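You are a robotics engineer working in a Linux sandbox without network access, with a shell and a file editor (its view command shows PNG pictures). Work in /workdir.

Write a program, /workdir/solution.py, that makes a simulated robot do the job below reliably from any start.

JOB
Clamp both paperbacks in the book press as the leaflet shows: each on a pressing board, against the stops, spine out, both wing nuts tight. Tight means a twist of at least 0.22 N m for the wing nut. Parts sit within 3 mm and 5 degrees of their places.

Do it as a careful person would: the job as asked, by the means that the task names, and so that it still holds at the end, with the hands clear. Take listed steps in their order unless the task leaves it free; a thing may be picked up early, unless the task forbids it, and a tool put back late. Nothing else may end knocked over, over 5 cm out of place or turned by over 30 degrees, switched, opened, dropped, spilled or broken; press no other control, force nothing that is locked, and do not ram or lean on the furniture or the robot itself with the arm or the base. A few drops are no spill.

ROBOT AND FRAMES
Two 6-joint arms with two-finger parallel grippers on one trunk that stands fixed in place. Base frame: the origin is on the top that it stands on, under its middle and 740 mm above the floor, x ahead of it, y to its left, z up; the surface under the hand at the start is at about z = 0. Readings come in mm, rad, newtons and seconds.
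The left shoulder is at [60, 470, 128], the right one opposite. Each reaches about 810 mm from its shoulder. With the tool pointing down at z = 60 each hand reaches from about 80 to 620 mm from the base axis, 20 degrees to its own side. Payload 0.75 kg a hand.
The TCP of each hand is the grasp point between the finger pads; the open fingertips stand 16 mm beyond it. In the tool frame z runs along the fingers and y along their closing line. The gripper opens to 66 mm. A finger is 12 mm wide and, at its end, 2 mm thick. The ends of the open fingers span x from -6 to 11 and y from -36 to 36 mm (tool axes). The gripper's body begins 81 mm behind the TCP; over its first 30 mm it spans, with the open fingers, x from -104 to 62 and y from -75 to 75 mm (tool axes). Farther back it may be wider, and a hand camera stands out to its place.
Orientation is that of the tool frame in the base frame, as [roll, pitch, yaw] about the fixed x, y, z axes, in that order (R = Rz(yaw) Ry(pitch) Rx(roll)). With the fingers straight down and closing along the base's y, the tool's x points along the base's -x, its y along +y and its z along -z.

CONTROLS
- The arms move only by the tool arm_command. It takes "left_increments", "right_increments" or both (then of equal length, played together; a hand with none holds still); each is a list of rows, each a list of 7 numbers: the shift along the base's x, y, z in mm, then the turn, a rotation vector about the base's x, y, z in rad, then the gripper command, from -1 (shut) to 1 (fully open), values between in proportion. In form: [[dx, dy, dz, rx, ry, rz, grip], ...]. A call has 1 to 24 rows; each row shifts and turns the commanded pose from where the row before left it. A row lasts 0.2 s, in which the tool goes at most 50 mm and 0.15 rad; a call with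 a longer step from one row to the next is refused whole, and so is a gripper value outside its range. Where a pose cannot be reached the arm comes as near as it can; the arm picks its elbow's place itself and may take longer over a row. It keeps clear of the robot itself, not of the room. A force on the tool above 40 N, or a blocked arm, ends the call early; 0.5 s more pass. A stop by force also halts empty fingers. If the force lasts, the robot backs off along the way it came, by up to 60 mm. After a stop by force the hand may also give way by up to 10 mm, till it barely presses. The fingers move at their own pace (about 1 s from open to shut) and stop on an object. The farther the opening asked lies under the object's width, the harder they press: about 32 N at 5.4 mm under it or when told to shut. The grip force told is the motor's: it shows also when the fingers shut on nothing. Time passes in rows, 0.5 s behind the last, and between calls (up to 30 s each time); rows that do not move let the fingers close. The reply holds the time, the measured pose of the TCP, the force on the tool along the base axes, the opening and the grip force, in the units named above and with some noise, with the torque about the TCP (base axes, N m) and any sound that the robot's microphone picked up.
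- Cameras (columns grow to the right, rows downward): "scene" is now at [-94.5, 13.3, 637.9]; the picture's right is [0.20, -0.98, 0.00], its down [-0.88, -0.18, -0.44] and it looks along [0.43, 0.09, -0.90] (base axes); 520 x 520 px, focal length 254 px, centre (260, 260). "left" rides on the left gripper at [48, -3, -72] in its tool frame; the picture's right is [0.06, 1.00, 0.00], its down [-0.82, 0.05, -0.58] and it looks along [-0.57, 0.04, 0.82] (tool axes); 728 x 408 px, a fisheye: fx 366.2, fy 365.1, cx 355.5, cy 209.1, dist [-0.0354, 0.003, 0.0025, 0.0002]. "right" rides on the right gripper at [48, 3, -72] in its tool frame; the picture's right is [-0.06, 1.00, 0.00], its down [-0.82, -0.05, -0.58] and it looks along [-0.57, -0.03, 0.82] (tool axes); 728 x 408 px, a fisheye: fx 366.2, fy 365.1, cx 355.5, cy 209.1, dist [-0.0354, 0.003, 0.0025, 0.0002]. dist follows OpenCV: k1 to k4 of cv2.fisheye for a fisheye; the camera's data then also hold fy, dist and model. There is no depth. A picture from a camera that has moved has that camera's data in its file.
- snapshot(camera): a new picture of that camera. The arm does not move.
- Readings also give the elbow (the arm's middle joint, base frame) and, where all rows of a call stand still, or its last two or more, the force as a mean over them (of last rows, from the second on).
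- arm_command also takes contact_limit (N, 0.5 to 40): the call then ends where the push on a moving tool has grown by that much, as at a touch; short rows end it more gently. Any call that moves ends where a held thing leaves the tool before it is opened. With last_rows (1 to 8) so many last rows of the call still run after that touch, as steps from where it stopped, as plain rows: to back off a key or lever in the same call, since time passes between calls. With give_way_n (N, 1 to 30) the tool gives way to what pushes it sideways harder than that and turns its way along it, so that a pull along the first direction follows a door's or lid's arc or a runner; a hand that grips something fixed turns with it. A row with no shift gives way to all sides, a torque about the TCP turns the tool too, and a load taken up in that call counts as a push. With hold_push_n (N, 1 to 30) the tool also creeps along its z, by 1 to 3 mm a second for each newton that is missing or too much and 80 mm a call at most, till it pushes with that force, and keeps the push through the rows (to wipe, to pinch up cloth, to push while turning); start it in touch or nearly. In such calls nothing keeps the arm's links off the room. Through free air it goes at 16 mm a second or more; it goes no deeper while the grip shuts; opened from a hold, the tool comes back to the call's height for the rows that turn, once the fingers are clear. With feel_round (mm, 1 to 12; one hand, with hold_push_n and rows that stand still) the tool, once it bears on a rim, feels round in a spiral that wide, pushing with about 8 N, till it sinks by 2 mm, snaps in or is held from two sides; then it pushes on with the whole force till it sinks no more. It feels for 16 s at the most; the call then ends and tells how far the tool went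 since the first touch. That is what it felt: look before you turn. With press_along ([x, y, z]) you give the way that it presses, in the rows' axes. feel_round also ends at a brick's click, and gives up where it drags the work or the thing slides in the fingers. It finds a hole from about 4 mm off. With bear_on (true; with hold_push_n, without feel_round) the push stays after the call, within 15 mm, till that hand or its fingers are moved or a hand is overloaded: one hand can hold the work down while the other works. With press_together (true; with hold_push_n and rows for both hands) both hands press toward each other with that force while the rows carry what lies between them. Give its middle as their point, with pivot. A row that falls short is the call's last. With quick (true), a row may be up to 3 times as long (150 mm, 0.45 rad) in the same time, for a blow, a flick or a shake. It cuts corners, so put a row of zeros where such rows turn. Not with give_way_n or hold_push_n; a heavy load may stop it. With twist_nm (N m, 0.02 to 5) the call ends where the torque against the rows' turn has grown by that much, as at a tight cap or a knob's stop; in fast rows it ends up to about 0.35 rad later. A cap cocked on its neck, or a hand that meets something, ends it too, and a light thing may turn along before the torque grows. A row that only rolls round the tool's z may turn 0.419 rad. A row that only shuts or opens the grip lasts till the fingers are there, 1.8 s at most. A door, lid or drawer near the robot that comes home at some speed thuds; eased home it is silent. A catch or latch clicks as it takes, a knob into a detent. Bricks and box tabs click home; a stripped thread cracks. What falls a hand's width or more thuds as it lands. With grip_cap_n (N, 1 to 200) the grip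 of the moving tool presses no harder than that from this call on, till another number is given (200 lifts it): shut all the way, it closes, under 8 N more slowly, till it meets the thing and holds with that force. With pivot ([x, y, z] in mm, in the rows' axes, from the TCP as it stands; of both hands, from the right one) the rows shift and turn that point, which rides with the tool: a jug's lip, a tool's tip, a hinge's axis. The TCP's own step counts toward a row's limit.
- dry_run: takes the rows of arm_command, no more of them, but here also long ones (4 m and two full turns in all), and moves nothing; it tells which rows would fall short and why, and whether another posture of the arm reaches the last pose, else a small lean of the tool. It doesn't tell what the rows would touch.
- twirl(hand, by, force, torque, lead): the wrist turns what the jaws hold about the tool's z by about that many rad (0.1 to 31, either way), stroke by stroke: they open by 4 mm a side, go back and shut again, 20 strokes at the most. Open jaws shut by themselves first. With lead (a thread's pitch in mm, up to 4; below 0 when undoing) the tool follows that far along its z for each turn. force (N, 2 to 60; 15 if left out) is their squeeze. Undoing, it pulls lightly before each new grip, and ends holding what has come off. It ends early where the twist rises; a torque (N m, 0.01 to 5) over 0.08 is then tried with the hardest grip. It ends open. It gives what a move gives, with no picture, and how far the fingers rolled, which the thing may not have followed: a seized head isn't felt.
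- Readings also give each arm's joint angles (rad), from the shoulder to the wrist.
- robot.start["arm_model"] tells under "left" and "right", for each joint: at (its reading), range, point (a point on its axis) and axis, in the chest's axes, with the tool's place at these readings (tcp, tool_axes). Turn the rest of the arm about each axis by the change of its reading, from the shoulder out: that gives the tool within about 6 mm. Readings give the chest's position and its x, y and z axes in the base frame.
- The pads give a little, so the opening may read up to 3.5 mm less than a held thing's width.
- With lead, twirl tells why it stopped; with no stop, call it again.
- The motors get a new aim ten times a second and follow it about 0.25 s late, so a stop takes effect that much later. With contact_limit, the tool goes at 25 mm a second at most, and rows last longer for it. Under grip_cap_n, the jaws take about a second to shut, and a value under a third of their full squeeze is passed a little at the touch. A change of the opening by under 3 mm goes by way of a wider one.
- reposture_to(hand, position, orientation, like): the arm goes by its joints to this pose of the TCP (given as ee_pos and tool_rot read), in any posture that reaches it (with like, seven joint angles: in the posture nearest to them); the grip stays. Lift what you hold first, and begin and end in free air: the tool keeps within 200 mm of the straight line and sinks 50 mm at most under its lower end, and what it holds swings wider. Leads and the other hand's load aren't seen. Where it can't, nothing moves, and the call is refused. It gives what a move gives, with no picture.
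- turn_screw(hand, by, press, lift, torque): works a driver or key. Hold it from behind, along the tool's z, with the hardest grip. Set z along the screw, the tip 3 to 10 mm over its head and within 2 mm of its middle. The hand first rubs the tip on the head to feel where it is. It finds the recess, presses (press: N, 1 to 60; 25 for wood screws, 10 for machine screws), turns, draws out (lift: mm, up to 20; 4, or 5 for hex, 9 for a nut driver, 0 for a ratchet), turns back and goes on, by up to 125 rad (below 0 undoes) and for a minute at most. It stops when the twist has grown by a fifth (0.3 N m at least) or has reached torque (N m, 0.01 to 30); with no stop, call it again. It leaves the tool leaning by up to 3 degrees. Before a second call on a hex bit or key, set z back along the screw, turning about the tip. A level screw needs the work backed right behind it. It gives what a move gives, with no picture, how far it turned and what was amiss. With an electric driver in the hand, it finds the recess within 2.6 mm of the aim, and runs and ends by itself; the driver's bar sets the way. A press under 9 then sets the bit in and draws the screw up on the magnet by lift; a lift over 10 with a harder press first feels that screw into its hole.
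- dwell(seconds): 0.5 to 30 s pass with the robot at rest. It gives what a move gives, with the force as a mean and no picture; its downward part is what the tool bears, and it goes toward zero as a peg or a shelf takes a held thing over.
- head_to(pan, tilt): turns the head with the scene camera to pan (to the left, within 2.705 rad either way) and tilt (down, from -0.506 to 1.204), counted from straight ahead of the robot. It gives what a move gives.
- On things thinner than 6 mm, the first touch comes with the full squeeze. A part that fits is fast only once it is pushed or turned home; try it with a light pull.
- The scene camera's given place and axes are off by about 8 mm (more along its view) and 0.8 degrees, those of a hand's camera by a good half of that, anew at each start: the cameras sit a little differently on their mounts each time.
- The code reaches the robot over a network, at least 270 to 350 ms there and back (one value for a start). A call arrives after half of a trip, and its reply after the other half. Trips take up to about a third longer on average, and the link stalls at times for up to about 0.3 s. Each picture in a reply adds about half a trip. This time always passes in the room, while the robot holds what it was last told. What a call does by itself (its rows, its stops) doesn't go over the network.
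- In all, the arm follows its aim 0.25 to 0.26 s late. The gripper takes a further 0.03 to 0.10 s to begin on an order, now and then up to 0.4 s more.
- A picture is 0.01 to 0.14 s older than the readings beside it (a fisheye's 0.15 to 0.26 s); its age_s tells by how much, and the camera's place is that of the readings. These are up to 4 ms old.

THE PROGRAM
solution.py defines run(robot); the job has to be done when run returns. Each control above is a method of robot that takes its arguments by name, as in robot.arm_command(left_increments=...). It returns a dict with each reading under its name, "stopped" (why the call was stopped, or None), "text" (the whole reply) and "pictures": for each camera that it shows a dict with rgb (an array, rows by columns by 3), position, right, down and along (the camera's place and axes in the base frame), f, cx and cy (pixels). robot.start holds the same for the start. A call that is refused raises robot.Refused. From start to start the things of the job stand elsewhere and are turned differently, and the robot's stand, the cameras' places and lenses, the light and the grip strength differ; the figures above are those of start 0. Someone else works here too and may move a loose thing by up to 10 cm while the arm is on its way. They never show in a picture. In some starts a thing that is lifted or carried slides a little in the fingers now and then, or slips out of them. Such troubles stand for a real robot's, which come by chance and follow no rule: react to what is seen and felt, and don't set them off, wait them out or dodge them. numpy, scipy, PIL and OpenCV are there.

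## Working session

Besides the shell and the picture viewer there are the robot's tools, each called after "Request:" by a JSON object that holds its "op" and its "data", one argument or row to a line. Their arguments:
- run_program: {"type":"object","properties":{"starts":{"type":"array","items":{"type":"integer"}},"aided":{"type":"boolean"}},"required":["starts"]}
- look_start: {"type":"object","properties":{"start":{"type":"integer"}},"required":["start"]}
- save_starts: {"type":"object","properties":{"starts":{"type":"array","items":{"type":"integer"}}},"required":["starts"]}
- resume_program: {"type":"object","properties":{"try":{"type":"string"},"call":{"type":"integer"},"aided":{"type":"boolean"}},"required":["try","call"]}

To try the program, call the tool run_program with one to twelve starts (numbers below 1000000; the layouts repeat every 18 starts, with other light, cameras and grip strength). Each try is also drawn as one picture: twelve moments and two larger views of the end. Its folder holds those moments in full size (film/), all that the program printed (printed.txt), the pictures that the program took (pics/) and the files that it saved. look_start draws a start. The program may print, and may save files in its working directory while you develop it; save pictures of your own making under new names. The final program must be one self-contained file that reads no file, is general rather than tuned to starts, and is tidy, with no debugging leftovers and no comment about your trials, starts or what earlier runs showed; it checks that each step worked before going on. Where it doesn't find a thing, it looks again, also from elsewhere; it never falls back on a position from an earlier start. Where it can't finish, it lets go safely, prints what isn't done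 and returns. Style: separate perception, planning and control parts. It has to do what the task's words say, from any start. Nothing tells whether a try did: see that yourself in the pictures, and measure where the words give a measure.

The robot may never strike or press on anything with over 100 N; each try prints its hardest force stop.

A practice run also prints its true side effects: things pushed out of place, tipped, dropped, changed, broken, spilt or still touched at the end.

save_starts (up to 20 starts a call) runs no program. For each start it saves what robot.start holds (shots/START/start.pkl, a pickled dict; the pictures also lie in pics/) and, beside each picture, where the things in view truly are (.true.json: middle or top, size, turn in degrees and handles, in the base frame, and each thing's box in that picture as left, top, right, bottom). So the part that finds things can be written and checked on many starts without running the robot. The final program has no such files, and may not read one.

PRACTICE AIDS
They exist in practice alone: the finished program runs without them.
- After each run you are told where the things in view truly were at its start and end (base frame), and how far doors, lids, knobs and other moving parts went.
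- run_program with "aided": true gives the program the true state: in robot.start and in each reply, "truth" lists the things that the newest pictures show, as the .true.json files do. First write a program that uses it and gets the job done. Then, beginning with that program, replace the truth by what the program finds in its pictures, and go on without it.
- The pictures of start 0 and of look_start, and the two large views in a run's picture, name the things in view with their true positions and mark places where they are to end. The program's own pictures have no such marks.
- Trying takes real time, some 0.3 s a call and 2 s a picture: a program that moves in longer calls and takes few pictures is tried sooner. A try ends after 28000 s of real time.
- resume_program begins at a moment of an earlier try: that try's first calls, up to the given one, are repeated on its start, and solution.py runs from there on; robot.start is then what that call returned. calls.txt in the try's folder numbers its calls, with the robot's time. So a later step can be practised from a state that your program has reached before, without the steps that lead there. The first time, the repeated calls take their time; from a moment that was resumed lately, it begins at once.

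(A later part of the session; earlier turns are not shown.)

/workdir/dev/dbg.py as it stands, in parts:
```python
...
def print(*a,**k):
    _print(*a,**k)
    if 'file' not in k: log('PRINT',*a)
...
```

```bash
cd /workdir; awk -F'[][]' '$2+0>=29' runs/025_start22/log.txt | grep -v "see left press " | cut -c1-210 | head -120
```

```text
[ 31]  see right platen OK (318 0.94 0.71) chi 2 d [-0.6  0.3 -0.  -0.4  0.1  0.2] at [ 264.1 -164.5   41.7] yaw 89.3 up [-1.1  0.1 57.3] 
[ 31] left off [-0.   0.3 -0.5 -0.9 -0.9 -1.7] sd [0.8 0.3 0.4 0.2 0.3 0.4] mount [ 6.1 -1.4 -7.6  0.6 -0.1 -0.2] slack [ 0. -0.  0.  0. -0. -0.]
[ 31] right off [ 0.2 -0.4  0.8 -0.8 -0.3  2.2] sd [0.5 0.6 0.7 0.3 0.7 0.4] mount [ 3.1 -2.1 -8.3  0.1  0.1  0.3] slack [-0.5 -0.1  0.  -0.1 -0.   0.1]
[ 31] scene [ 2.9 -2.5  7.5 -0.2  0.  -0.2]
[ 31] STEP 1 fit_plate t 112.0 cpu 39
[ 31] SAVED step1 call 31
[ 31] PLAN pressing board places 0 0.0s ('left', 'grasp', [0], 'final', array([239.9, 132. ,  56. ,  -0. ,   0. , 176.5]))
[ 35]  see left pressing board OK (207 0.98 0.69) chi 5 d [11.6  0.4 14.7 -0.6 -1.2 -1.1] at [406.2 435.3  27.9] yaw -108.0 up [-0.2 -0.4 57.3] 
[ 37]  see left pressing board OK (179 0.98 0.67) chi 0 d [ 0.2 -0.3  0.1  0.1  0.   0.1] at [405.9 435.2  28. ] yaw -108.0 up [-0.2 -0.4 57.3] 
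[ 39]  see left pressing board OK (131 0.97 0.58) chi 1 d [ 0.5 -0.3 -0.4 -0.  -0.1 -0. ] at [405.6 435.1  28. ] yaw -108.0 up [-0.1 -0.3 57.3] 
[ 43]  see left pressing board OK (50 0.86 0.46) chi 0 d [ 0.3  0.4 -0.1 -0.3 -0.2  0.3] at [401.7 433.5  62.3] yaw -107.7 up [ 1.3 -0.4 57.3] held [-0.7  0.2  0.9 -0.   0.   0.2]
[ 43] hold left at [428.6 517.2  67.3]  F [ -1.8  -0.4 -11.3] T [ 0.11 -0.33  0.03] gap 39.9 32.1
[ 44]  see scene press OK (579 0.92 0.67) chi 1 d [ 2.2 -0.2  0.2 -0.1  0.1 -0.3] at [239.7 132.5  66.5] yaw 176.4 up [-0.  -0.  57.3] 
[ 46]  see left pressing board OK (50 0.76 0.45) chi 0 d [ 0.1  0.   0.  -0.  -0.1 -0. ] at [246.6 207.2 163.2] yaw 176.7 up [-0.  -0.  57.3] held [-0.7  0.2  1.  -0.  -0.   0.2]
[ 46] hold left at [333.9 202.  167.9]  F [  0.3   1.5 -10.1] T [-0.19 -0.39  0.03] gap 39.9 32.7
[ 46]    in press pressing board [ -1.6 -75.1 158.2  -0.2   0.1   0.2] holes [158.3 158. ]
[ 49]  see left pressing board OK (50 0.84 0.45) chi 17 d [ 0.1  0.5 -0.5  0.5  0.3  0.3] at [233.2  58.3 165.4] yaw 176.4 up [-0.2  0.7 57.3] held [-0.7  0.4  0.7  0.2  0.1  0.2]
[ 49] hold left at [321.7  52.8 172.9]  F [-9.8 19.8 -7.4] T [ 0.27  0.1  -0.04] gap 39.9 33.2
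[ 49]    in press pressing board [  0.6  75.3 163.3   0.9   0.   -0. ] holes [163.4 163.2]
[ 52]  see left pressing board OK (51 0.82 0.36) chi 18 d [ 0.1  0.9 -0.8  0.8  0.5  0.5] at [239.1 134.2 152.8] yaw 176.1 up [-0.4  0.2 57.3] held [-0.7  0.5  0.6  0.4  0.2  0.3]
[ 52] hold left at [326.7 128.6 157.3]  F [-11.5  13.9  -4.6] T [0.28 0.1  0.02] gap 39.9 33.4
[ 52]    in press pressing board [  0.3  -1.2 146.9   0.1   0.5  -0.3] holes [147.7 146. ]
[ 58]  see left pressing board OK (56 0.77 0.36) chi 1 d [-0.1 -0.4 -1.9  0.1  1.2 -0.3] at [238.9 135.  132.2] yaw 176.4 up [-1.3 -0.2 57.3] held [-0.8  0.1 -1.3  0.4  1.4  0. ]
[ 58] hold left at [326.2 129.1 138.9]  F [ 12.3 -15.9   3. ] T [ 0.19  0.23 -0.03] gap 39.9 32.4
[ 58]    in press pressing board [  0.8  -1.4 127.3  -0.2   1.3  -0. ] holes [129.4 125.2]
[ 60]  see left pressing board OK (54 0.89 0.36) chi 0 d [-0.  -0.  -1.1  0.2  0.7 -0. ] at [237.8 134.7 129. ] yaw 176.3 up [-0.7 -0.  57.3] held [-0.9  0.1 -2.4  0.5  2.1  0. ]
[ 60] hold left at [326.1 128.9 135.3]  F [ 10.7 -13.8  -0.1] T [ 0.16  0.33 -0.03] gap 39.9 32.7
[ 60]    in press pressing board [  1.   -1.1 124.4  -0.1   0.8  -0. ] holes [125.7 123.1]
[ 62]  see left pressing board OK (49 0.76 0.35) chi 0 d [-0.   0.1  0.9  0.1 -0.7  0.1] at [238.6 134.  109.5] yaw 176.6 up [-0.   0.3 57.3] held [-0.9  0.2 -1.5  0.6  1.5  0.1]
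[ 62] hold left at [326.3 128.8 114. ]  F [ 2.8 -3.4  5.5] T [ 0.33  0.07 -0.04] gap 39.9 32.7
[ 62]    in press pressing board [  0.9  -0.8 104.2   0.2   0.    0.2] holes [104.3 104.2]
[ 64]  see left pressing board OK (43 0.84 0.34) chi 0 d [-0.  -0.  -0.   0.1  0.   0. ] at [238.1 134.6 106.1] yaw 176.5 up [-0.3  0.  57.3] held [-0.9  0.3 -1.5  0.7  1.5  0.1]
[ 64] hold left at [326.2 128.9 111.8]  F [ 13.7 -14.7   4.7] T [0.16 0.31 0.02] gap 39.9 32.9
[ 64]    in press pressing board [  1.   -1.1 101.7   0.    0.3   0.1] holes [102.1 101.2]
[ 66]  see left pressing board OK (46 0.80 0.32) chi 0 d [-0.  -0.   0.1  0.1 -0.  -0. ] at [238.5 134.1 106.7] yaw 176.4 up [-0.4  0.5 57.3] held [-0.9  0.2 -1.4  0.7  1.5  0.1]
[ 66] hold left at [326.2 128.8 112. ]  F [ 12.  -14.6   6.1] T [ 0.27  0.14 -0.02] gap 39.9 32.6
[ 66]    in press pressing board [  0.9  -1.  101.8   0.4   0.4   0.1] holes [102.4 101.2]
[ 68]  see left pressing board OK (45 0.84 0.34) chi 0 d [-0.  -0.1 -0.2  0.   0.2 -0. ] at [238.3 134.3 105.9] yaw 176.5 up [-0.4  0.4 57.3] held [-1.   0.2 -1.6  0.7  1.6  0.1]
[ 68] hold left at [326.2 128.9 111.7]  F [ 7.3 -7.9  4.1] T [ 0.26  0.13 -0.06] gap 39.9 32.6
[ 68]    in press pressing board [  1.   -1.1 101.5   0.3   0.4   0.1] holes [102.1 100.8]
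[ 70]  see left pressing board OK (46 0.83 0.33) chi 0 d [ 0.  -0.  -0.1 -0.   0.  -0. ] at [238.1 133.9 105.8] yaw 176.5 up [-0.3  0.3 57.3] held [-1.   0.1 -1.7  0.7  1.7  0.1]
[ 70] hold left at [326.2 128.7 111.6]  F [  9.9 -12.1   9.4] T [ 0.31  0.14 -0.02] gap 39.9 32.4
[ 70]    in press pressing board [  1.   -0.8 101.5   0.3   0.3   0.2] holes [102.  100.9]
[ 72]  see left pressing board OK (47 0.85 0.33) chi 0 d [-0.   0.1  0.1  0.1  0.1  0. ] at [238.3 134.1 106.2] yaw 176.6 up [-0.3  0.2 57.3] held [-1.   0.2 -1.6  0.8  1.7  0.1]
[ 72] hold left at [326.2 128.7 111.6]  F [ 11.4 -11.2   9. ] T [ 0.13  0.3  -0.03] gap 39.9 32.9
[ 72]    in press pressing board [  1.   -0.7 101.6   0.2   0.3   0.3] holes [102.2 101.1]
[ 74]  see left pressing board OK (46 0.83 0.33) chi 0 d [-0.1  0.   0.6  0.2 -0.2 -0. ] at [238.9 134.9 105.6] yaw 176.4 up [-0.4  0.3 57.3] held [-1.   0.2 -1.1  0.9  1.6  0.1]
[ 74] hold left at [326.3 129.  111.2]  F [ 6.4 -6.8  4.9] T [ 0.13 -0.04 -0.01] gap 39.9 33.0
[ 74]    in press pressing board [  0.8  -1.4 101.4   0.4   0.4   0. ] holes [102.  100.8]
[ 76]  see left pressing board OK (46 0.80 0.34) chi 0 d [ 0.  -0.2  0.1  0.2  0.  -0.1] at [237.8 134.4 105.7] yaw 176.3 up [-0.2  0.6 57.3] held [-1.   0.1 -1.   1.   1.6  0. ]
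[ 76] hold left at [326.1 128.8 110.9]  F [ 10.5 -10.5  11.6] T [ 0.18  0.31 -0.02] gap 39.9 32.7
[ 76]    in press pressing board [  1.1  -1.1 101.4   0.6   0.3  -0. ] holes [101.9 100.9]
[ 78]  see left pressing board OK (46 0.83 0.37) chi 0 d [ 0.  -0.   0.4  0.3 -0.1 -0. ] at [239.3 134.3 107.1] yaw 176.6 up [-0.5  0.5 57.3] held [-1.   0.1 -0.6  1.2  1.5  0. ]
[ 78] hold left at [326.3 128.9 111.4]  F [ 8.9 -8.9 11.6] T [ 0.27  0.13 -0.03] gap 39.9 33.3
[ 78]    in press pressing board [  0.8  -1.  101.9   0.4   0.4   0.2] holes [102.5 101.3]
[ 78] PRINT Trouble: the pressing board sticks on the studs.
[ 78] CLEAR left at [326.3 128.9 111.4]  F [ 8.9 -8.9 11.6] T [ 0.27  0.13 -0.03] gap 39.9 33.3
[ 80]  see left pressing board OK (43 0.84 0.36) chi 0 d [-0.  -0.   0.1  0.1  0.  -0. ] at [238.4 134.5 105.9] yaw 176.5 up [-0.4  0.5 57.3] held [-1.   0.1 -0.6  1.3  1.5  0. ]
[ 80] hold left at [326.2 128.9 110.9]  F [ 7.4 -7.8 10.2] T [ 0.23  0.1  -0.02] gap 39.9 32.4
[ 80]    in press pressing board [  1.   -1.  101.5   0.5   0.4   0.2] holes [102.1 100.8]
[ 80] CLEAR right at [ 266.6 -500.2  303.6]  F [ 0.4  0.6 -0.1] T [-0.02  0.01 -0.04] gap 66.2 0.0
[ 81] PLAN pressing board places 0 0.0s ('left', 'grasp', [], 'final', array([239.3, 133.2,  56. ,  -0.1,  -0. , 176.3]))
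[ 83]  see left pressing board OK (47 0.79 0.35) chi 0 d [ 0.   0.  -0.1  0.   0.   0. ] at [237.8 133.6 106. ] yaw 176.5 up [-0.4  0.5 57.3] held [-1.   0.1 -0.7  1.3  1.6  0. ]
[ 83] hold left at [326.1 128.4 110.9]  F [  9.8 -11.3   8.2] T [ 0.27  0.19 -0.01] gap 39.9 32.5
[ 83]    in press pressing board [  1.   -0.6 101.5   0.4   0.4   0.2] holes [102.1 100.9]
[ 85]  see left pressing board OK (43 0.79 0.36) chi 0 d [ 0.  -0.   0.1  0.  -0.  -0. ] at [238.4 134.6 105.9] yaw 176.4 up [-0.3  0.2 57.3] held [-0.9  0.1 -0.6  1.3  1.5  0. ]
[ 85] hold left at [326.2 128.6 110.7]  F [ 8.8 -7.6  6.7] T [ 0.21  0.25 -0.05] gap 39.9 32.7
[ 85]    in press pressing board [  0.9  -1.  101.5   0.2   0.3   0. ] holes [102.  101.1]
[ 87]  see left pressing board OK (46 0.76 0.36) chi 0 d [ 0.  -0.1  0.1 -0.  -0.  -0. ] at [238.5 133.9 105.4] yaw 176.5 up [-0.3  0.3 57.3] held [-0.9  0.1 -0.5  1.3  1.5 -0. ]
[ 87] hold left at [326.2 128.3 110.4]  F [ 10.4 -10.3   8.9] T [ 0.23  0.29 -0.07] gap 39.9 31.9
[ 87]    in press pressing board [  0.9  -0.5 101.2   0.3   0.3   0.1] holes [101.7 100.7]
[ 89]  see left pressing board OK (46 0.78 0.35) chi 0 d [-0.  -0.   0.1 -0.3  0.1 -0. ] at [237.8 133.9 106. ] yaw 176.5 up [-0.3  0.1 57.3] held [-1.  -0.  -0.4  1.1  1.6 -0. ]
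[ 89] hold left at [326.1 128.4 110.5]  F [ 8.7 -9.9 11.3] T [ 0.31  0.05 -0.04] gap 39.9 33.3
[ 89]    in press pressing board [  1.   -0.6 101.5   0.1   0.3   0.1] holes [102. 101.]
[ 91]  see left pressing board OK (46 0.78 0.33) chi 0 d [ 0.   0.1  0.4 -0.2 -0.1  0.1] at [238.8 133.4 106.1] yaw 176.8 up [-0.4  0.  57.3] held [-0.9  0.1 -0.1  1.   1.5  0. ]
[ 91] hold left at [326.2 128.4 110.3]  F [ 6.7 -7.5  6.4] T [ 0.29  0.06 -0.01] gap 39.9 32.8
[ 91]    in press pressing board [  0.9  -0.2 101.5  -0.    0.4   0.4] holes [102.  100.9]
[ 93]  see left pressing board OK (44 0.77 0.40) chi 0 d [-0.   0.1  0.2 -0.   0.   0. ] at [238.3 133.8 105.9] yaw 176.6 up [-0.4 -0.  57.3] held [-0.9  0.1  0.2  0.9  1.5  0.1]
[ 93] hold left at [326.2 128.3 110.1]  F [ 4.7 -4.4  7.8] T [ 0.23  0.09 -0.04] gap 39.9 33.3
[ 93]    in press pressing board [  1.   -0.4 101.5  -0.    0.3   0.2] holes [102.  100.9]
[ 95]  see left pressing board OK (47 0.77 0.41) chi 0 d [ 0.  -0.   0.2 -0.  -0.  -0. ] at [238.5 134.1 105.9] yaw 176.3 up [-0.3  0.3 57.3] held [-0.9  0.1  0.4  0.9  1.4  0. ]
[ 95] hold left at [326.2 128.5 109.9]  F [ 10.7 -12.1  11. ] T [ 0.26  0.12 -0.04] gap 39.9 32.9
[ 95]    in press pressing board [  1.   -1.  101.5   0.3   0.3  -0.1] holes [102.  101.1]
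[ 97]  see left pressing board OK (47 0.74 0.34) (47 0.72 0.34) chi 0 d [ 0.  -0.   0.3 -0.1 -0.1 -0. ] at [238.3 133.8 106.1] yaw 176.4 up [-0.3  0.4 57.3] held [-0.9  0.   0.7  0.8  1.3  0. ]
[ 97] hold left at [326.2 128.3 109.8]  F [ 11.2 -11.1  13.3] T [ 0.18  0.29 -0.02] gap 39.9 32.8
[ 97]    in press pressing board [  1.   -0.5 101.6   0.4   0.3   0.1] holes [102.  101.1]
[ 97] PRINT Trouble: the pressing board sticks on the studs.
[ 97] CLEAR left at [326.2 128.3 109.8]  F [ 11.2 -11.1  13.3] T [ 0.18  0.29 -0.02] gap 39.9 32.8
[ 99]  see left pressing board OK (44 0.77 0.36) chi 0 d [-0.   0.   0.2 -0.  -0.1  0. ] at [238.4 133.9 105.9] yaw 176.5 up [-0.3  0.4 57.3] held [-0.9  0.   0.8  0.8  1.3  0. ]
[ 99] hold left at [326.2 128.4 109.6]  F [ 8.2 -9.5 10.8] T [0.15 0.25 0.01] gap 39.9 32.6
[ 99]    in press pressing board [  1.   -0.5 101.4   0.4   0.3   0.2] holes [101.9 100.9]
[ 99] CLEAR right at [ 266.2 -500.2  304. ]  F [-0.3 -0.5 -0.1] T [-0.03  0.03 -0.01] gap 66.2 0.2
[100] PLAN pressing board places 0 0.0s None
[104]  see scene press OK (579 0.92 0.67) chi 1 d [ 0.4 -0.5 -0.   0.   0.1  0.2] at [239.2 133.4  66.5] yaw 176.4 up [-0.  -0.  57.3] 
[104]  see scene pressing board OK (251 0.98 0.85) chi 0 d [-3.   1.   3.5  0.6  0.4 -0.2] at [295.1 474.9  22. ] yaw 72.0 up [-2.2 -0.1 57.3] 
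[104]  see scene green paperback OK (165 0.96 0.48) chi 0 d [-0.2  0.2  0.1  0.1  0.   0.1] at [411.1 -83.1  61.1] yaw 179.0 up [ -1.  -57.3   0.9] 
[104]  see scene pink paperback OK (134 0.99 0.62) chi 1 d [ 1.4 -3.9 -0.3  0.6  0.   0.9] at [ 410.3 -137.7   59.3] yaw 179.2 up [ -0.8 -57.3  -0.8] 
[104]  see scene platen OK (319 0.97 0.95) chi 0 d [ 0.   0.2  0.2 -0.1 -0.  -0. ] at [ 266.1 -166.2   42.2] yaw 88.9 up [-1.2  0.2 57.3] 
[104]  see scene wing nut OK (140 0.91 0.69) chi 0 d [-0.2  3.6 -4.9  1.1 -0.6 -0.3] at [ 341.2 -224.1   17. ] yaw -118.4 up [-1.3  2.3 57.2] 
[104] SCAN [('press', [239, 133, 66], 176), ('press', [295, 475, 22], 72), ('green', [411, -83, 61], 179), ('pink ', [410, -138, 59], 179), ('plate', [266, -166, 42], 89), ('wing ', [341, -224, 17], -118), ('pa
[104] PLAN pressing board places 236 0.1s None
[104] PRINT Trouble: no hand can bring the pressing board to its place.
[104] CLEAR left at [262.8 495.4 301.4]  F [ 9.1 -0.7  6. ] T [ 0.06 -0.2  -0.01] gap 39.9 32.7
[107]  see left pressing board OK (52 0.35 0.01) (127 0.99 0.56) chi 12958 d [ -1.7   0.1 -24.1  -0.5  14.9   0.1] at [347.7 496.6 292.6] yaw 0.9 up [15.7 -0.1 55.1] held [ -4.3   0.4 -23.1   0.3  16.2   0.2]
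[107] hold left at [262.7 496.3 322.3]  F [ -8.9  -2.9 -14.3] T [ 0.01 -0.24 -0.01] gap 39.9 32.4
[107] CLEAR right at [ 265.8 -500.6  304.1]  F [-0.1 -0.1  0.4] T [-0.02  0.   -0.05] gap 66.2 0.1
[108] PLAN pressing board places 0 0.0s None
[110]  see scene press OK (579 0.92 0.67) chi 1 d [ 0.2 -0.3  0.1 -0.   0.1  0.1] at [239.7 132.6  66.4] yaw 176.5 up [-0.  -0.  57.3] 
[110]  see scene pressing board OK (251 0.98 0.84) chi 0 d [-1.6  0.6  1.8  0.3  0.2 -0.1] at [294.9 473.3  23.4] yaw 72.0 up [-2.  -0.1 57.3] 
[110]  see scene green paperback OK (165 0.96 0.48) chi 0 d [ 0.1 -0.2 -0.  -0.  -0.   0.1] at [411.5 -84.   61.2] yaw 179.0 up [ -1.  -57.3   0.8] 
[110]  see scene pink paperback OK (134 1.00 0.62) chi 1 d [ 0.5 -1.7 -0.   0.4  0.   0.4] at [ 410.4 -138.5   60.5] yaw 179.2 up [ -0.8 -57.3  -0.6] 
[110]  see scene platen OK (319 0.98 0.95) chi 0 d [ 0.   0.1  0.1 -0.1 -0.   0. ] at [ 266.5 -167.    42.2] yaw 88.9 up [-1.2  0.3 57.3] 
[110]  see scene wing nut OK (140 0.89 0.71) chi 0 d [-0.1  2.2 -3.   0.8 -0.3 -0.2] at [ 343.  -225.6   15.1] yaw -118.5 up [-1.7  2.6 57.2] 
[110] SCAN [('press', [240, 133, 66], 176), ('press', [295, 473, 23], 72), ('green', [412, -84, 61], 179), ('pink ', [410, -138, 61], 179), ('plate', [267, -167, 42], 89), ('wing ', [343, -226, 15], -118), ('pa
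[110] PLAN pressing board places 238 0.1s None
[110] PRINT Trouble: no hand can bring the pressing board to its place.
[110] CLEAR left at [263.1 496.6 322.9]  F [-5.3 -1.6 -9. ] T [-0.01 -0.11  0.04] gap 39.9 33.3
[113]  see left pressing board OK (126 0.99 0.59) chi 4 d [-0.  -0.  -0.4 -0.   0.2 -0. ] at [349.7 498.2 320.6] yaw 0.9 up [15.4 -0.2 55.2] held [ -4.3   0.4 -23.2   0.2  16.3   0.2]
[113] hold left at [263.8 497.2 349.4]  F [ -7.1  -2.3 -14.2] T [ 0.1  -0.24  0.03] gap 39.9 32.8
[113] CLEAR right at [ 265.7 -500.7  304.1]  F [ 0.  -0.4  0.6] T [ 0.04 -0.05 -0.01] gap 66.2 0.1
```

```bash
cd /workdir && for s in runs/024_* runs/025_*; do echo -n "${s: -2}: "; grep -E "STEP|in press (pressing|platen)" $s/log.txt | python -c "
import sys,re
for l in sys.stdin:
    if 'STEP' in l:
        if 'fit_plate' in l: print(' |',end=' ')
        continue
    v=[float(x) for x in re.findall(r'-?\d+\.\d*',l.split('in press')[1])]
    if abs(v[1])<20 and v[2]<141: print('%.0f'%max(v[6:]),end=' ')
print()"; done | cut -c1-220
```

```text
18:  | 129 126 103 97 69 51  | 131 128 105 102 102 102 95 81 80  | 132 127 108 108 
19:  | 130 126 106 104 102 102 96 71 55 53 51  | 149 130 126 106 103 100 82 79  | 126 106 
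20:  | 128 103 95 66 52  | 127 102 101 100 92 79  | 129 125 106 
21:  | 130 126 103 99 72 53 51  | 124 100 79  | 130 126 109 107 
22:  | 129 126 104 102 102 102 102 102 102 102 102 102 102 102 102 102 102 102 102 102 102 
23:  | 126 103 102 102 95 62 58 
24:  | 133 130 125 108 106 100 96 68 58 53  | 134 133 134 132 128 108 106 103 98 82 79  | 133 126 110 109 107 
26:  | 125 98 64 54  | 127 102 95 80  | 132 126 110 110 106 
27:  | 129 106 104 103 95 66 60 59 56  | 132 124 105 97 81 79  | 128 106 
29:  | 130 126 106 104 102 102 102 102 102 102 102 102 98 69 57  | 129 123 103 98 80  | 131 127 111 109 107 
30:  | 129 125 105 102 102 96 70 60 56  | 132 129 106 104 102 99 83 82  | 130 125 108 106 
31:  | 131 127 103 100 96 70 60 57  | 128 104 97 80  | 131 129 110 107 
32:  | 128 102 101 102 102 102 100 92 62 51  | 122 94 94 82 85 87 80  | 130 124 106 
34:  | 127 102 102 94 62 56  | 148 129 106 104 98 82 80  | 134 130 122 107 
35:  | 126 102 98 67 56 
38:  | 130 126 105 99 72 60 55  | 129 102 98 82 81  | 134 134 134 134 135 129 106 
```

```bash
cd /workdir && for s in 23 35 31; do echo == $s; grep -E "STEP 2|PUSH|INSPECT green|PRINT|SEATED" runs/025_start$s/log.txt | cut -c1-150 | head -24; done
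```

```text
== 23
[ 71] STEP 2 seat_book t 213.7 cpu 57
[134] INSPECT green paperback True [ -4.  -20.8  68.4   0.4  -0.   -1.4]
[134] PUSH 0 [ -4.  -15.3  -1.4]
[142] INSPECT green paperback True [-3.7 -6.1 68.4  0.9 -0.1  0. ]
[142] PUSH -1.0 [-3.7 -0.6  0. ]
[142] PUSH 0 [-3.7 -0.6  0. ]
[149] INSPECT green paperback True [-3.8 -6.  68.4  0.9 -0.2 -0.1]
[149] PUSH -1.0 [-3.8 -0.5 -0.1]
[149] PUSH 0 [-3.8 -0.5 -0.1]
[156] INSPECT green paperback True [-3.8 -6.  68.5  0.9 -0.1 -0.1]
[156] PUSH -1.0 [-3.8 -0.5 -0.1]
[156] PUSH 0 [-3.8 -0.5 -0.1]
[163] INSPECT green paperback True [-3.6 -6.2 68.4  0.8 -0.   0.2]
[163] PUSH -1.0 [-3.6 -0.7  0.2]
[163] PRINT Trouble: the green paperback doesn't come to its place.
[167] PUSH 0 [-3.6 -0.7  0.2]
[173] INSPECT green paperback True [-3.7 -5.9 68.4  1.  -0.1 -0. ]
[173] PUSH -1.0 [-3.7 -0.4 -0. ]
[173] PUSH 0 [-3.7 -0.4 -0. ]
[180] INSPECT green paperback True [-3.6 -5.9 68.5  0.9 -0.  -0.1]
[180] PUSH -1.0 [-3.6 -0.4 -0.1]
[180] PUSH 0 [-3.6 -0.4 -0.1]
[188] INSPECT green paperback True [-3.7 -6.  68.3  0.9 -0.1  0. ]
[188] PUSH -1.0 [-3.7 -0.5  0. ]
== 35
[ 61] STEP 2 seat_book t 179.6 cpu 52
[ 99] INSPECT green paperback True [ -1.2 -23.7  69.4  -0.7   0.    1.3]
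[ 99] PUSH 0 [ -1.2 -18.2   1.3]
[106] INSPECT green paperback True [ 3.9 -6.6 68.5  0.7  0.6  0.2]
[106] PUSH 1.0 [ 3.9 -1.1  0.2]
[106] PUSH 0 [ 3.9 -1.1  0.2]
[113] INSPECT green paperback True [ 4.1 -6.8 68.6  0.7  0.6  0.4]
[113] PUSH 1.0 [ 4.1 -1.3  0.4]
[113] PUSH 0 [ 4.1 -1.3  0.4]
[121] INSPECT green paperback True [ 3.5 -7.2 68.7  0.6  0.3  0.2]
[121] PUSH 1.0 [ 3.5 -1.7  0.2]
[121] PUSH 0 [ 3.5 -1.7  0.2]
[128] INSPECT green paperback True [ 4.  -6.6 68.5  0.7  0.6  0.3]
[128] PUSH 1.0 [ 4.  -1.1  0.3]
[128] PRINT Trouble: the green paperback doesn't come to its place.
[132] PUSH 0 [ 4.  -1.1  0.3]
[139] INSPECT green paperback True [ 4.  -6.7 68.7  0.6  0.4  0.5]
[139] PUSH 1.0 [ 4.  -1.2  0.5]
[139] PUSH 0 [ 4.  -1.2  0.5]
[146] INSPECT green paperback True [ 3.9 -6.8 68.8  0.6  0.3  0.4]
[146] PUSH 1.0 [ 3.9 -1.3  0.4]
[146] PUSH 0 [ 3.9 -1.3  0.4]
[153] INSPECT green paperback True [ 3.6 -6.5 68.6  0.8  0.2  0.2]
[153] PUSH 1.0 [ 3.6 -1.   0.2]
== 31
[ 77] STEP 2 seat_book t 241.5 cpu 60
[113] INSPECT green paperback True [  3.2 -24.5  68.8   0.7   0.7   0.8]
[113] PUSH 0 [  3.2 -19.    0.8]
[120] INSPECT green paperback True [ 3.4 -7.4 68.4  0.5  0.1  0. ]
[120] PUSH 1.0 [ 3.4 -1.9  0. ]
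[133] INSPECT green paperback True [ 1.5 -6.  68.8  0.4  0.1  0.1]
[133] PUSH 0 [ 1.5 -0.5  0.1]
[142] INSPECT green paperback True [ 2.3 -6.2 68.1  0.5  0.2  0.2]
[142] PUSH 1.0 [ 2.3 -0.7  0.2]
[153] INSPECT green paperback True [ 1.  -5.7 68.8  0.4 -0.  -0.1]
[153] PUSH 0 [ 1.  -0.2 -0.1]
[164] INSPECT green paperback True [ 1.7 -5.9 68.1  0.6  0.2  0.5]
[164] PUSH 1.0 [ 1.7 -0.4  0.5]
[175] INSPECT green paperback True [ 1.2 -5.6 68.8  0.4  0.  -0.2]
[175] PUSH 0 [ 1.2 -0.1 -0.2]
[185] INSPECT green paperback True [ 1.8 -6.2 68.2  0.4  0.2  0.4]
[185] PUSH 1.0 [ 1.8 -0.7  0.4]
[197] INSPECT green paperback True [ 0.8 -5.8 68.6  0.5  0.  -0.2]
[197] PRINT Trouble: the green paperback doesn't come to its place.
[201] PUSH 0 [ 0.8 -0.3 -0.2]
[212] INSPECT green paperback True [ 2.1 -5.8 68.3  0.5  0.   0.1]
[212] PUSH 1.0 [ 2.1 -0.3  0.1]
[223] INSPECT green paperback True [ 0.3 -5.6 68.8  0.4 -0.  -0.1]
[223] PUSH 0 [ 0.3 -0.1 -0.1]
```

```bash
cd /workdir && awk -F'[][]' '$2+0>=134 && $2+0<=165' runs/025_start31/log.txt | cut -c1-200 | head -50; echo; grep -E "PUSH|SEATED" runs/025_start30/log.txt;  grep -E "PUSH|SEATED" runs/025_start31/log.txt | tail -12
```

```text
[138]  see right press OK (236 0.67 0.62) (236 0.69 0.58) chi 4 d [ 0.9 -0.4  1.2 -0.4  0.2  0.2] at [266.8 147.7  66.5] yaw 37.5 up [ 0.1  0.  57.3] 
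[138]  see right pressing board OK (68 0.85 0.22) chi 4 d [-0.4  0.1 -0.  -0.2 -0.1  0.4] at [268.  147.9  54.2] yaw 37.4 up [-0.   0.1 57.3] 
[138]  see right green paperback OK (118 0.89 0.65) chi 7 d [ 0.4 -0.1 -0.7  0.2  0.2  0.4] at [271.9 143.9  68.3] yaw 37.8 up [ 0.5 -0.3 57.3] 
[142]  see right green paperback OK (122 0.93 0.65) chi 1 d [ 0.5 -1.2 -1.2  0.4  0.3  0.4] at [272.6 143.9  68.4] yaw 38.0 up [ 0.5 -0.1 57.3] 
[142]  see right press OK (235 0.66 0.61) chi 2 d [-0.1 -0.3  0.4 -0.2  0.2  0.3] at [267.1 147.9  66.5] yaw 37.6 up [ 0.1  0.  57.3] 
[142]  see right pressing board OK (67 0.85 0.23) chi 1 d [-0.2 -0.1 -0.2 -0.1  0.   0.2] at [268.3 148.   54.2] yaw 37.5 up [-0.1  0.2 57.3] 
[142] INSPECT green paperback True [ 2.3 -6.2 68.1  0.5  0.2  0.2]
[142] PUSH 1.0 [ 2.3 -0.7  0.2]
[147]  see left press OK (246 0.73 0.64) (256 0.74 0.63) chi 2 d [-1.2  0.2  0.1 -0.   0.1 -0.3] at [267.2 147.7  66.5] yaw 37.6 up [ 0.1  0.1 57.3] 
[147]  see left pressing board OK (83 0.90 0.33) chi 8 d [ 1.   0.3  0.8  0.1 -0.2  0.1] at [268.4 148.   54.3] yaw 37.5 up [-0.1  0.2 57.3] 
[147]  see left green paperback OK (114 0.87 0.68) chi 5 d [-0.2  0.3  0.6  0.1 -0.2 -0.4] at [272.6 144.3  68.4] yaw 37.5 up [ 0.4 -0.4 57.3] 
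[153]  see left green paperback OK (109 0.89 0.72) chi 1 d [ 1.6  0.9 -0.8  0.5 -0.2 -0.1] at [271.6 144.3  68.6] yaw 37.6 up [ 0.3 -0.4 57.3] 
[153]  see left press OK (219 0.77 0.66) chi 1 d [ 0.8 -0.  -0.2  0.2 -0.1  0.1] at [267.2 147.9  66.5] yaw 37.6 up [ 0.1  0.  57.3] 
[153]  see left pressing board OK (71 0.87 0.25) chi 4 d [-0.3  0.3  0.4 -0.2 -0.2 -0. ] at [268.4 148.1  54.3] yaw 37.5 up [-0.1  0.2 57.3] 
[153] INSPECT green paperback True [ 1.  -5.7 68.8  0.4 -0.  -0.1]
[153] PUSH 0 [ 1.  -0.2 -0.1]
[158]  see right press OK (232 0.73 0.56) (232 0.74 0.57) chi 1 d [-0.3  0.1 -0.1 -0.2  0.2  0.2] at [267.3 147.9  66.5] yaw 37.6 up [ 0.1  0.1 57.3] 
[158]  see right pressing board OK (68 0.75 0.21) chi 6 d [-0.2  0.4 -0.3 -0.6  0.   0.1] at [268.5 148.2  54.3] yaw 37.5 up [-0.2  0.3 57.3] 
[158]  see right green paperback OK (113 0.86 0.68) chi 9 d [ 0.3 -0.4 -0.8  0.3  0.1  0.2] at [271.7 143.9  68.3] yaw 37.6 up [ 0.4 -0.5 57.3] 
[164]  see right green paperback OK (125 0.93 0.65) chi 1 d [ 1.2 -0.6 -0.1  0.6  0.1  0.4] at [272.6 144.4  68.9] yaw 38.1 up [ 0.5 -0.3 57.3] 
[164]  see right press OK (230 0.67 0.64) chi 4 d [ 0.2  0.3  1.1 -0.3 -0.1 -0.2] at [267.4 148.   66.5] yaw 37.6 up [ 0.1  0.1 57.3] 
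[164]  see right pressing board OK (66 0.94 0.23) chi 6 d [ 0.  -0.6 -0.3  0.2 -0.1 -0. ] at [268.6 148.2  54.3] yaw 37.5 up [-0.1  0.3 57.3] 
[164] INSPECT green paperback True [ 1.7 -5.9 68.1  0.6  0.2  0.5]
[164] PUSH 1.0 [ 1.7 -0.4  0.5]

[133] PUSH 0 [ -1.2 -13.2  -1.2]
[141] PUSH -1.0 [-1.7 -0.5  0.4]
[150] PUSH 0 [-0.2 -0.9  0.4]
[157] SEATED [ 1.1 -0.5  0.2]
[258] PUSH 0 [-1.1 -7.  -2.6]
[265] SEATED [-1.3 -0.8  0.3]
[133] PUSH 0 [ 1.5 -0.5  0.1]
[142] PUSH 1.0 [ 2.3 -0.7  0.2]
[153] PUSH 0 [ 1.  -0.2 -0.1]
[164] PUSH 1.0 [ 1.7 -0.4  0.5]
[175] PUSH 0 [ 1.2 -0.1 -0.2]
[185] PUSH 1.0 [ 1.8 -0.7  0.4]
[201] PUSH 0 [ 0.8 -0.3 -0.2]
[212] PUSH 1.0 [ 2.1 -0.3  0.1]
[223] PUSH 0 [ 0.3 -0.1 -0.1]
[233] SEATED [ 0.2 -0.7  0.1]
[300] PUSH 0 [ -0.1 -19.1  -0. ]
[307] SEATED [ 1.5 -1.1  0. ]
```

```bash
cd /workdir/runs/025_start31 && cat ../../dev/mont.py | head -16; python ../../dev/mont.py /tmp/m.png 2 1 0 ov_0142_right.jpg ov_0153_left.jpg ../025_start30/ov_0157_left.jpg ../025_start35/ov_0106_right.jpg; ls ../025_start30/ov_015* ../025_start35/ov_010*
```

```text
import sys,glob
from PIL import Image,ImageDraw
# usage: mont.py out cols scale rot files...
out,cols,sc,rot=sys.argv[1],int(sys.argv[2]),float(sys.argv[3]),int(sys.argv[4])
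fs=sys.argv[5:]
ims=[]
for f in fs:
    im=Image.open(f).convert('RGB')
    if rot and im.size[0]!=im.size[1]: im=im.rotate(rot)
    im=im.resize((int(im.size[0]*sc),int(im.size[1]*sc)),Image.LANCZOS)
    ImageDraw.Draw(im).text((3,3),f.split('/')[-1],fill=(255,255,0))
    ims.append(im)
W=max(i.size[0] for i in ims);H=max(i.size[1] for i in ims)
M=Image.new('RGB',(W*cols,H*((len(ims)+cols-1)//cols)))
for k,i in enumerate(ims): M.paste(i,(W*(k%cols),H*(k//cols)))
M.save(out)
../025_start30/ov_0150_left.jpg
../025_start30/ov_0153_left.jpg
../025_start30/ov_0157_left.jpg
../025_start35/ov_0101_right.jpg
../025_start35/ov_0106_right.jpg
../025_start35/ov_0108_right.jpg
```

View /tmp/m.png

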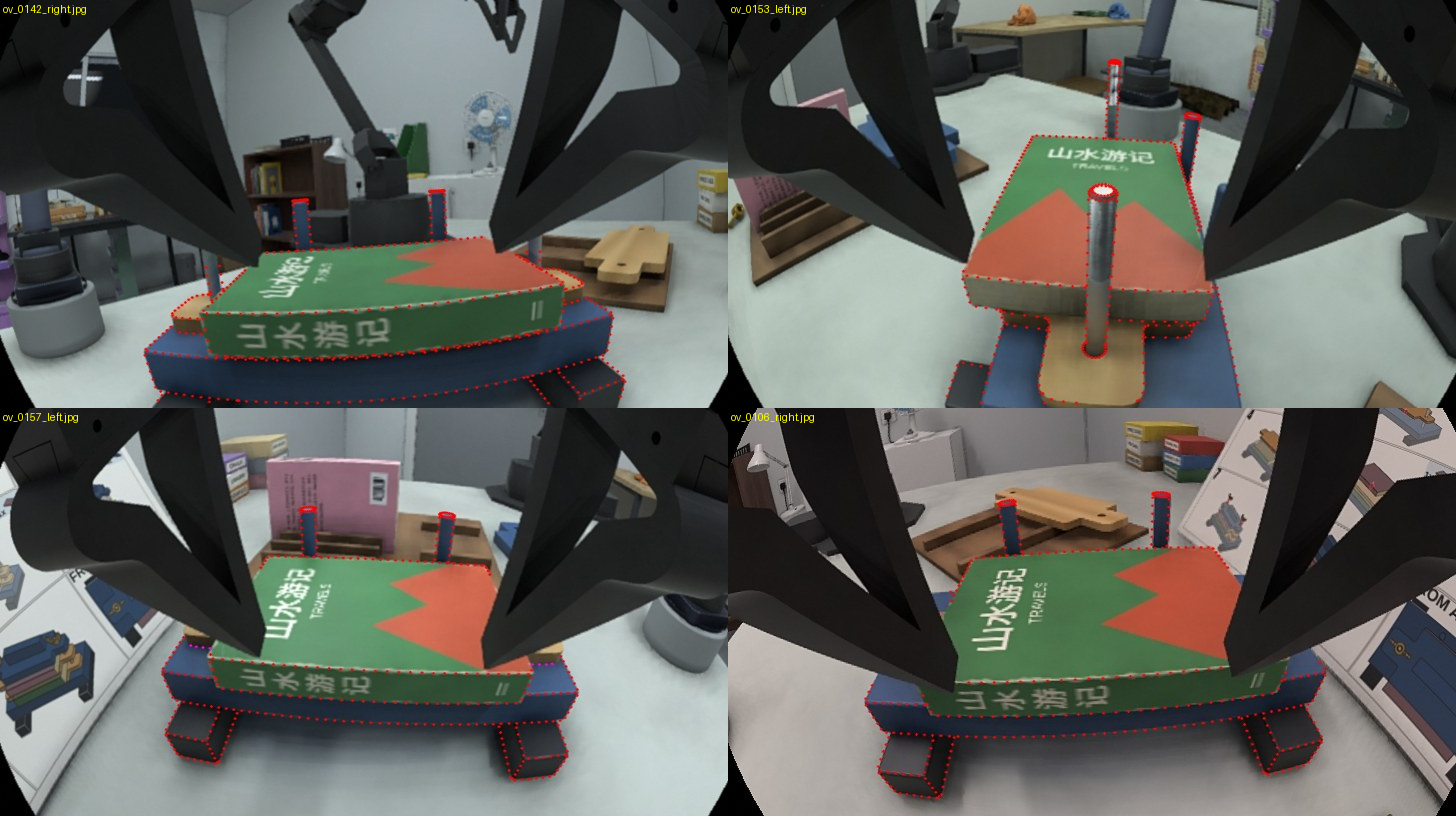

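```bash
cd /workdir && n=$(grep -m1 PRINT runs/025_start32/log.txt | awk -F'[][]' '{print $2+0}'); awk -F'[][]' -v n=$n '$2+0>=n-28 && $2+0<=n+22' runs/025_start32/log.txt | grep -v "FAIL (0 " | cut -c1-215 | head -90
```

```text
[225]  see left pink paperback OK (51 1.00 0.73) chi 7 d [-1.1 -0.9 -0.5  0.1 -0.   0.8] at [157.8   1.5  52. ] yaw 0.3 up [-0.3 57.3  0.1] 
[231]  see left pink paperback OK (38 1.00 0.71) chi 0 d [ 0.4 -0.9  0.2  0.2  0.1  0.4] at [156.8   4.3  81.2] yaw -0.0 up [ 0.1 57.3  1.6] held [ 1.6 -1.8  0.1  0.1  0.1  0.4]
[231] hold left at [156.1   3.1 124.9]  F [ -0.3   0.1 -10.4] T [-0.33 -0.17  0.  ] gap 16.6 30.9
[231]    in press pink paperback [  55.1  114.    81.1   -9.1 -122.   125.8] 
[235]  see scene press OK (462 0.93 0.74) chi 3 d [ 0.2 -0.7 -0.   0.3  0.1 -0.2] at [196.8 124.4  66.3] yaw -172.7 up [ 0.3  0.1 57.3] 
[235]  see scene pink paperback OK (145 0.99 0.55) chi 2 d [ 0.3  1.  -0.3 -0.5 -0.3 -0.5] at [192.5 191.9 213.9] yaw -172.3 up [  3.8 -33.3  46.5] held [ 1.4 -1.8 -0.3 -0.4  0.1  0.1]
[236]  see left pink paperback OK (38 0.84 0.66) chi 4 d [ 0.5 -0.8 -0.   0.1  0.  -0.5] at [192.4 192.  214. ] yaw -172.4 up [  3.7 -33.2  46.5] held [ 1.7 -2.2 -0.3 -0.3  0.1 -0. ]
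[236]  see left press OK (42 0.83 0.23) chi 2 d [ 0.9  0.8  0.1 -0.1 -0.1 -0.1] at [196.7 124.6  66.3] yaw -172.7 up [ 0.3  0.1 57.3] 
[236]  see left green paperback OK (57 1.00 0.90) chi 10 d [ 0.1 -0.7 -0.4  0.   0.2 -0.6] at [195.3 130.8  68.2] yaw -172.5 up [ 0.   0.7 57.3] 
[236]  see left pressing board OK (56 0.96 0.10) chi 10 d [ 0.5 -0.7 -0.8  0.3 -0.1 -0.2] at [196.  125.6  83.5] yaw -172.7 up [ 0.1  0.7 57.3] 
[236] hold left at [189.1 226.6 240.1]  F [ 8.2 -2.2  3.5] T [ 0.14  0.29 -0.29] gap 16.6 30.6
[236]    in press pink paperback [ -3.7 -67.2 214.8 -36.2   1.    0.9] 
[238]  see left pink paperback OK (37 0.92 0.64) chi 1 d [ 0.3 -0.2  0.  -0.1 -0.1  0. ] at [192.6 154.  157.1] yaw -173.1 up [  4.5 -34.4  45.6] held [ 1.9 -2.3 -0.5 -0.5  0.1 -0.1]
[238]  see left green paperback OK (39 0.92 0.93) chi 2 d [-0.  -0.6 -0.5  0.4  0.1 -0.2] at [195.4 130.8  68.1] yaw -172.5 up [ 0.   0.7 57.3] 
[238]  see left pressing board FAIL (34 1.00 0.01) chi 0 d [ 0.  -0.2 -0.1 -0.1  0.  -0.1] at [196.1 125.5  83.5] yaw -172.7 up [ 0.1  0.7 57.3] 
[238] hold left at [190.6 187.6 183.8]  F [2.2 2.2 5.5] T [ 0.26  0.2  -0.31] gap 16.6 30.9
[238]    in press pink paperback [  0.8 -28.9 157.9 -37.4  -0.   -0.4] 
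[243]  see left pink paperback OK (38 0.89 0.70) chi 0 d [ 0.2 -0.1  0.1  0.1 -0.1 -0. ] at [198.2 133.6 133.7] yaw -172.4 up [  4.4 -33.8  46. ] held [ 2.  -2.3 -0.4 -0.5  0.1 -0.1]
[243]  see left green paperback OK (34 0.91 0.77) chi 1 d [-0.  -0.6 -0.2 -0.   0.1 -0.2] at [195.4 130.8  68.1] yaw -172.6 up [ 0.   0.7 57.3] 
[243]  see left pressing board FAIL (29 1.00 0.01) chi 0 d [ 0.  -0.2  0.  -0.2 -0.  -0. ] at [196.1 125.6  83.5] yaw -172.7 up [ 0.1  0.7 57.3] 
[243] hold left at [195.5 167.7 159.6]  F [ 2.5 -2.1  3.2] T [ 0.15  0.08 -0.28] gap 16.6 31.1
[243]    in press pink paperback [ -2.3  -8.2 134.2 -36.5   0.3   0.6] 
[252] STOPPED arm_command stopped in row 2 (left hand): the force on the tool passed its limit at 54 N (the readings are from after the stop); the commanded pose is now the measured one
[252] PRINT Trouble: the left hand was stopped in row 2 (left hand): the force on the tool passed its limit at 54 N (the readings are from after the stop); the commanded pose is now the measured one.
[252] CLEAR left at [192.4 176.4 115.5]  F [ 1.8 -1.2  4.9] T [ 0.11  0.13 -0.11] gap 64.3 0.0
[255] CLEAR right at [ 262.7 -498.   307.7]  F [0.1 0.6 0.4] T [ 0.03  0.   -0.02] gap 43.7 0.0
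[256] PUSH 0 [  0. -20.   0.]
[259]  see left press OK (215 0.83 0.72) chi 4 d [ 0.8  0.1 -0.1 -0.5  0.1 -0.4] at [196.8 124.5  66.3] yaw -172.7 up [ 0.3  0.1 57.3] 
[259]  see left pressing board FAIL (5 0.60 0.42) chi 1 d [ 0.3 -0.3 -0.1  0.1  0.1 -0.2] at [196.8 125.7  54.8] yaw -172.8 up [ 0.3  0.2 57.3] 
[259]  see left green paperback OK (34 1.00 0.96) chi 2 d [-0.5 -0.   0.2 -0.1  0.  -0.1] at [195.4 130.8  68.2] yaw -172.6 up [-0.   0.6 57.3] 
[259]  see left pink paperback OK (107 1.00 0.75) chi 3 d [ 1.9  6.6 -0.1  0.3  0.1 -1.3] at [192.6 143.1  96.2] yaw -174.0 up [ 0.2  0.3 57.3] 
[264]  see left pink paperback OK (111 0.99 0.74) chi 1 d [ 1.2 -1.2  0.6  0.2  0.1  0.3] at [195.1 131.   96.6] yaw -172.4 up [ 0.2  0.2 57.3] 
[264]  see left press OK (211 0.82 0.79) chi 4 d [ 0.1  0.8  0.3 -0.4  0.1 -0.2] at [196.8 124.6  66.3] yaw -172.7 up [ 0.3  0.1 57.3] 
[264]  see left pressing board FAIL (19 0.89 0.16) chi 8 d [ 0.1 -1.  -0.1  0.2 -0.1  0. ] at [196.8 125.7  54.8] yaw -172.8 up [ 0.4  0.2 57.3] 
[264]  see left green paperback OK (71 0.99 0.90) chi 12 d [-0.  -0.5  0.3 -1.2 -0.1 -0.1] at [195.4 130.9  68.3] yaw -172.6 up [ 0.1  0.4 57.3] 
[264]  see left pressing board FAIL (3 1.00 0.73) chi 0 d [ 0.  -0.1 -0.1  0.   0.1 -0.1] at [196.1 125.6  83.7] yaw -172.7 up [ 0.1  0.6 57.3] 
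[264] INSPECT pink paperback True [ 0.9 -7.3 96.3  0.5  0.   0.5]
[264] SEATED [ 0.9 -1.8  0.5]
[264] STEP 5 fit_plate t 682.1 cpu 134
[264] SAVED step5 call 264
[264] PLAN platen places 0 0.1s ('left', 'grasp', [13], 'final', array([197. , 124.6, 110.8,  -0. ,   0.3,   7.3]))
[268]  see left platen OK (146 0.91 0.97) chi 12 d [-1.8 -2.5  7.1 -0.3  1.7  0.7] at [ 211.  -163.8   43.7] yaw -92.4 up [-0.8  0.6 57.3] 
[270]  see left platen OK (133 0.91 0.97) chi 2 d [-0.5 -0.3 -0.3 -0.2  0.4  0.1] at [ 210.9 -163.7   43.7] yaw -92.3 up [-0.7  0.4 57.3] 
[273]  see left platen OK (101 0.88 0.92) chi 2 d [ 0.5 -0.4 -0.1  0.1  0.5 -0. ] at [ 210.9 -163.8   43.7] yaw -92.3 up [-0.8  0.2 57.3] 
```

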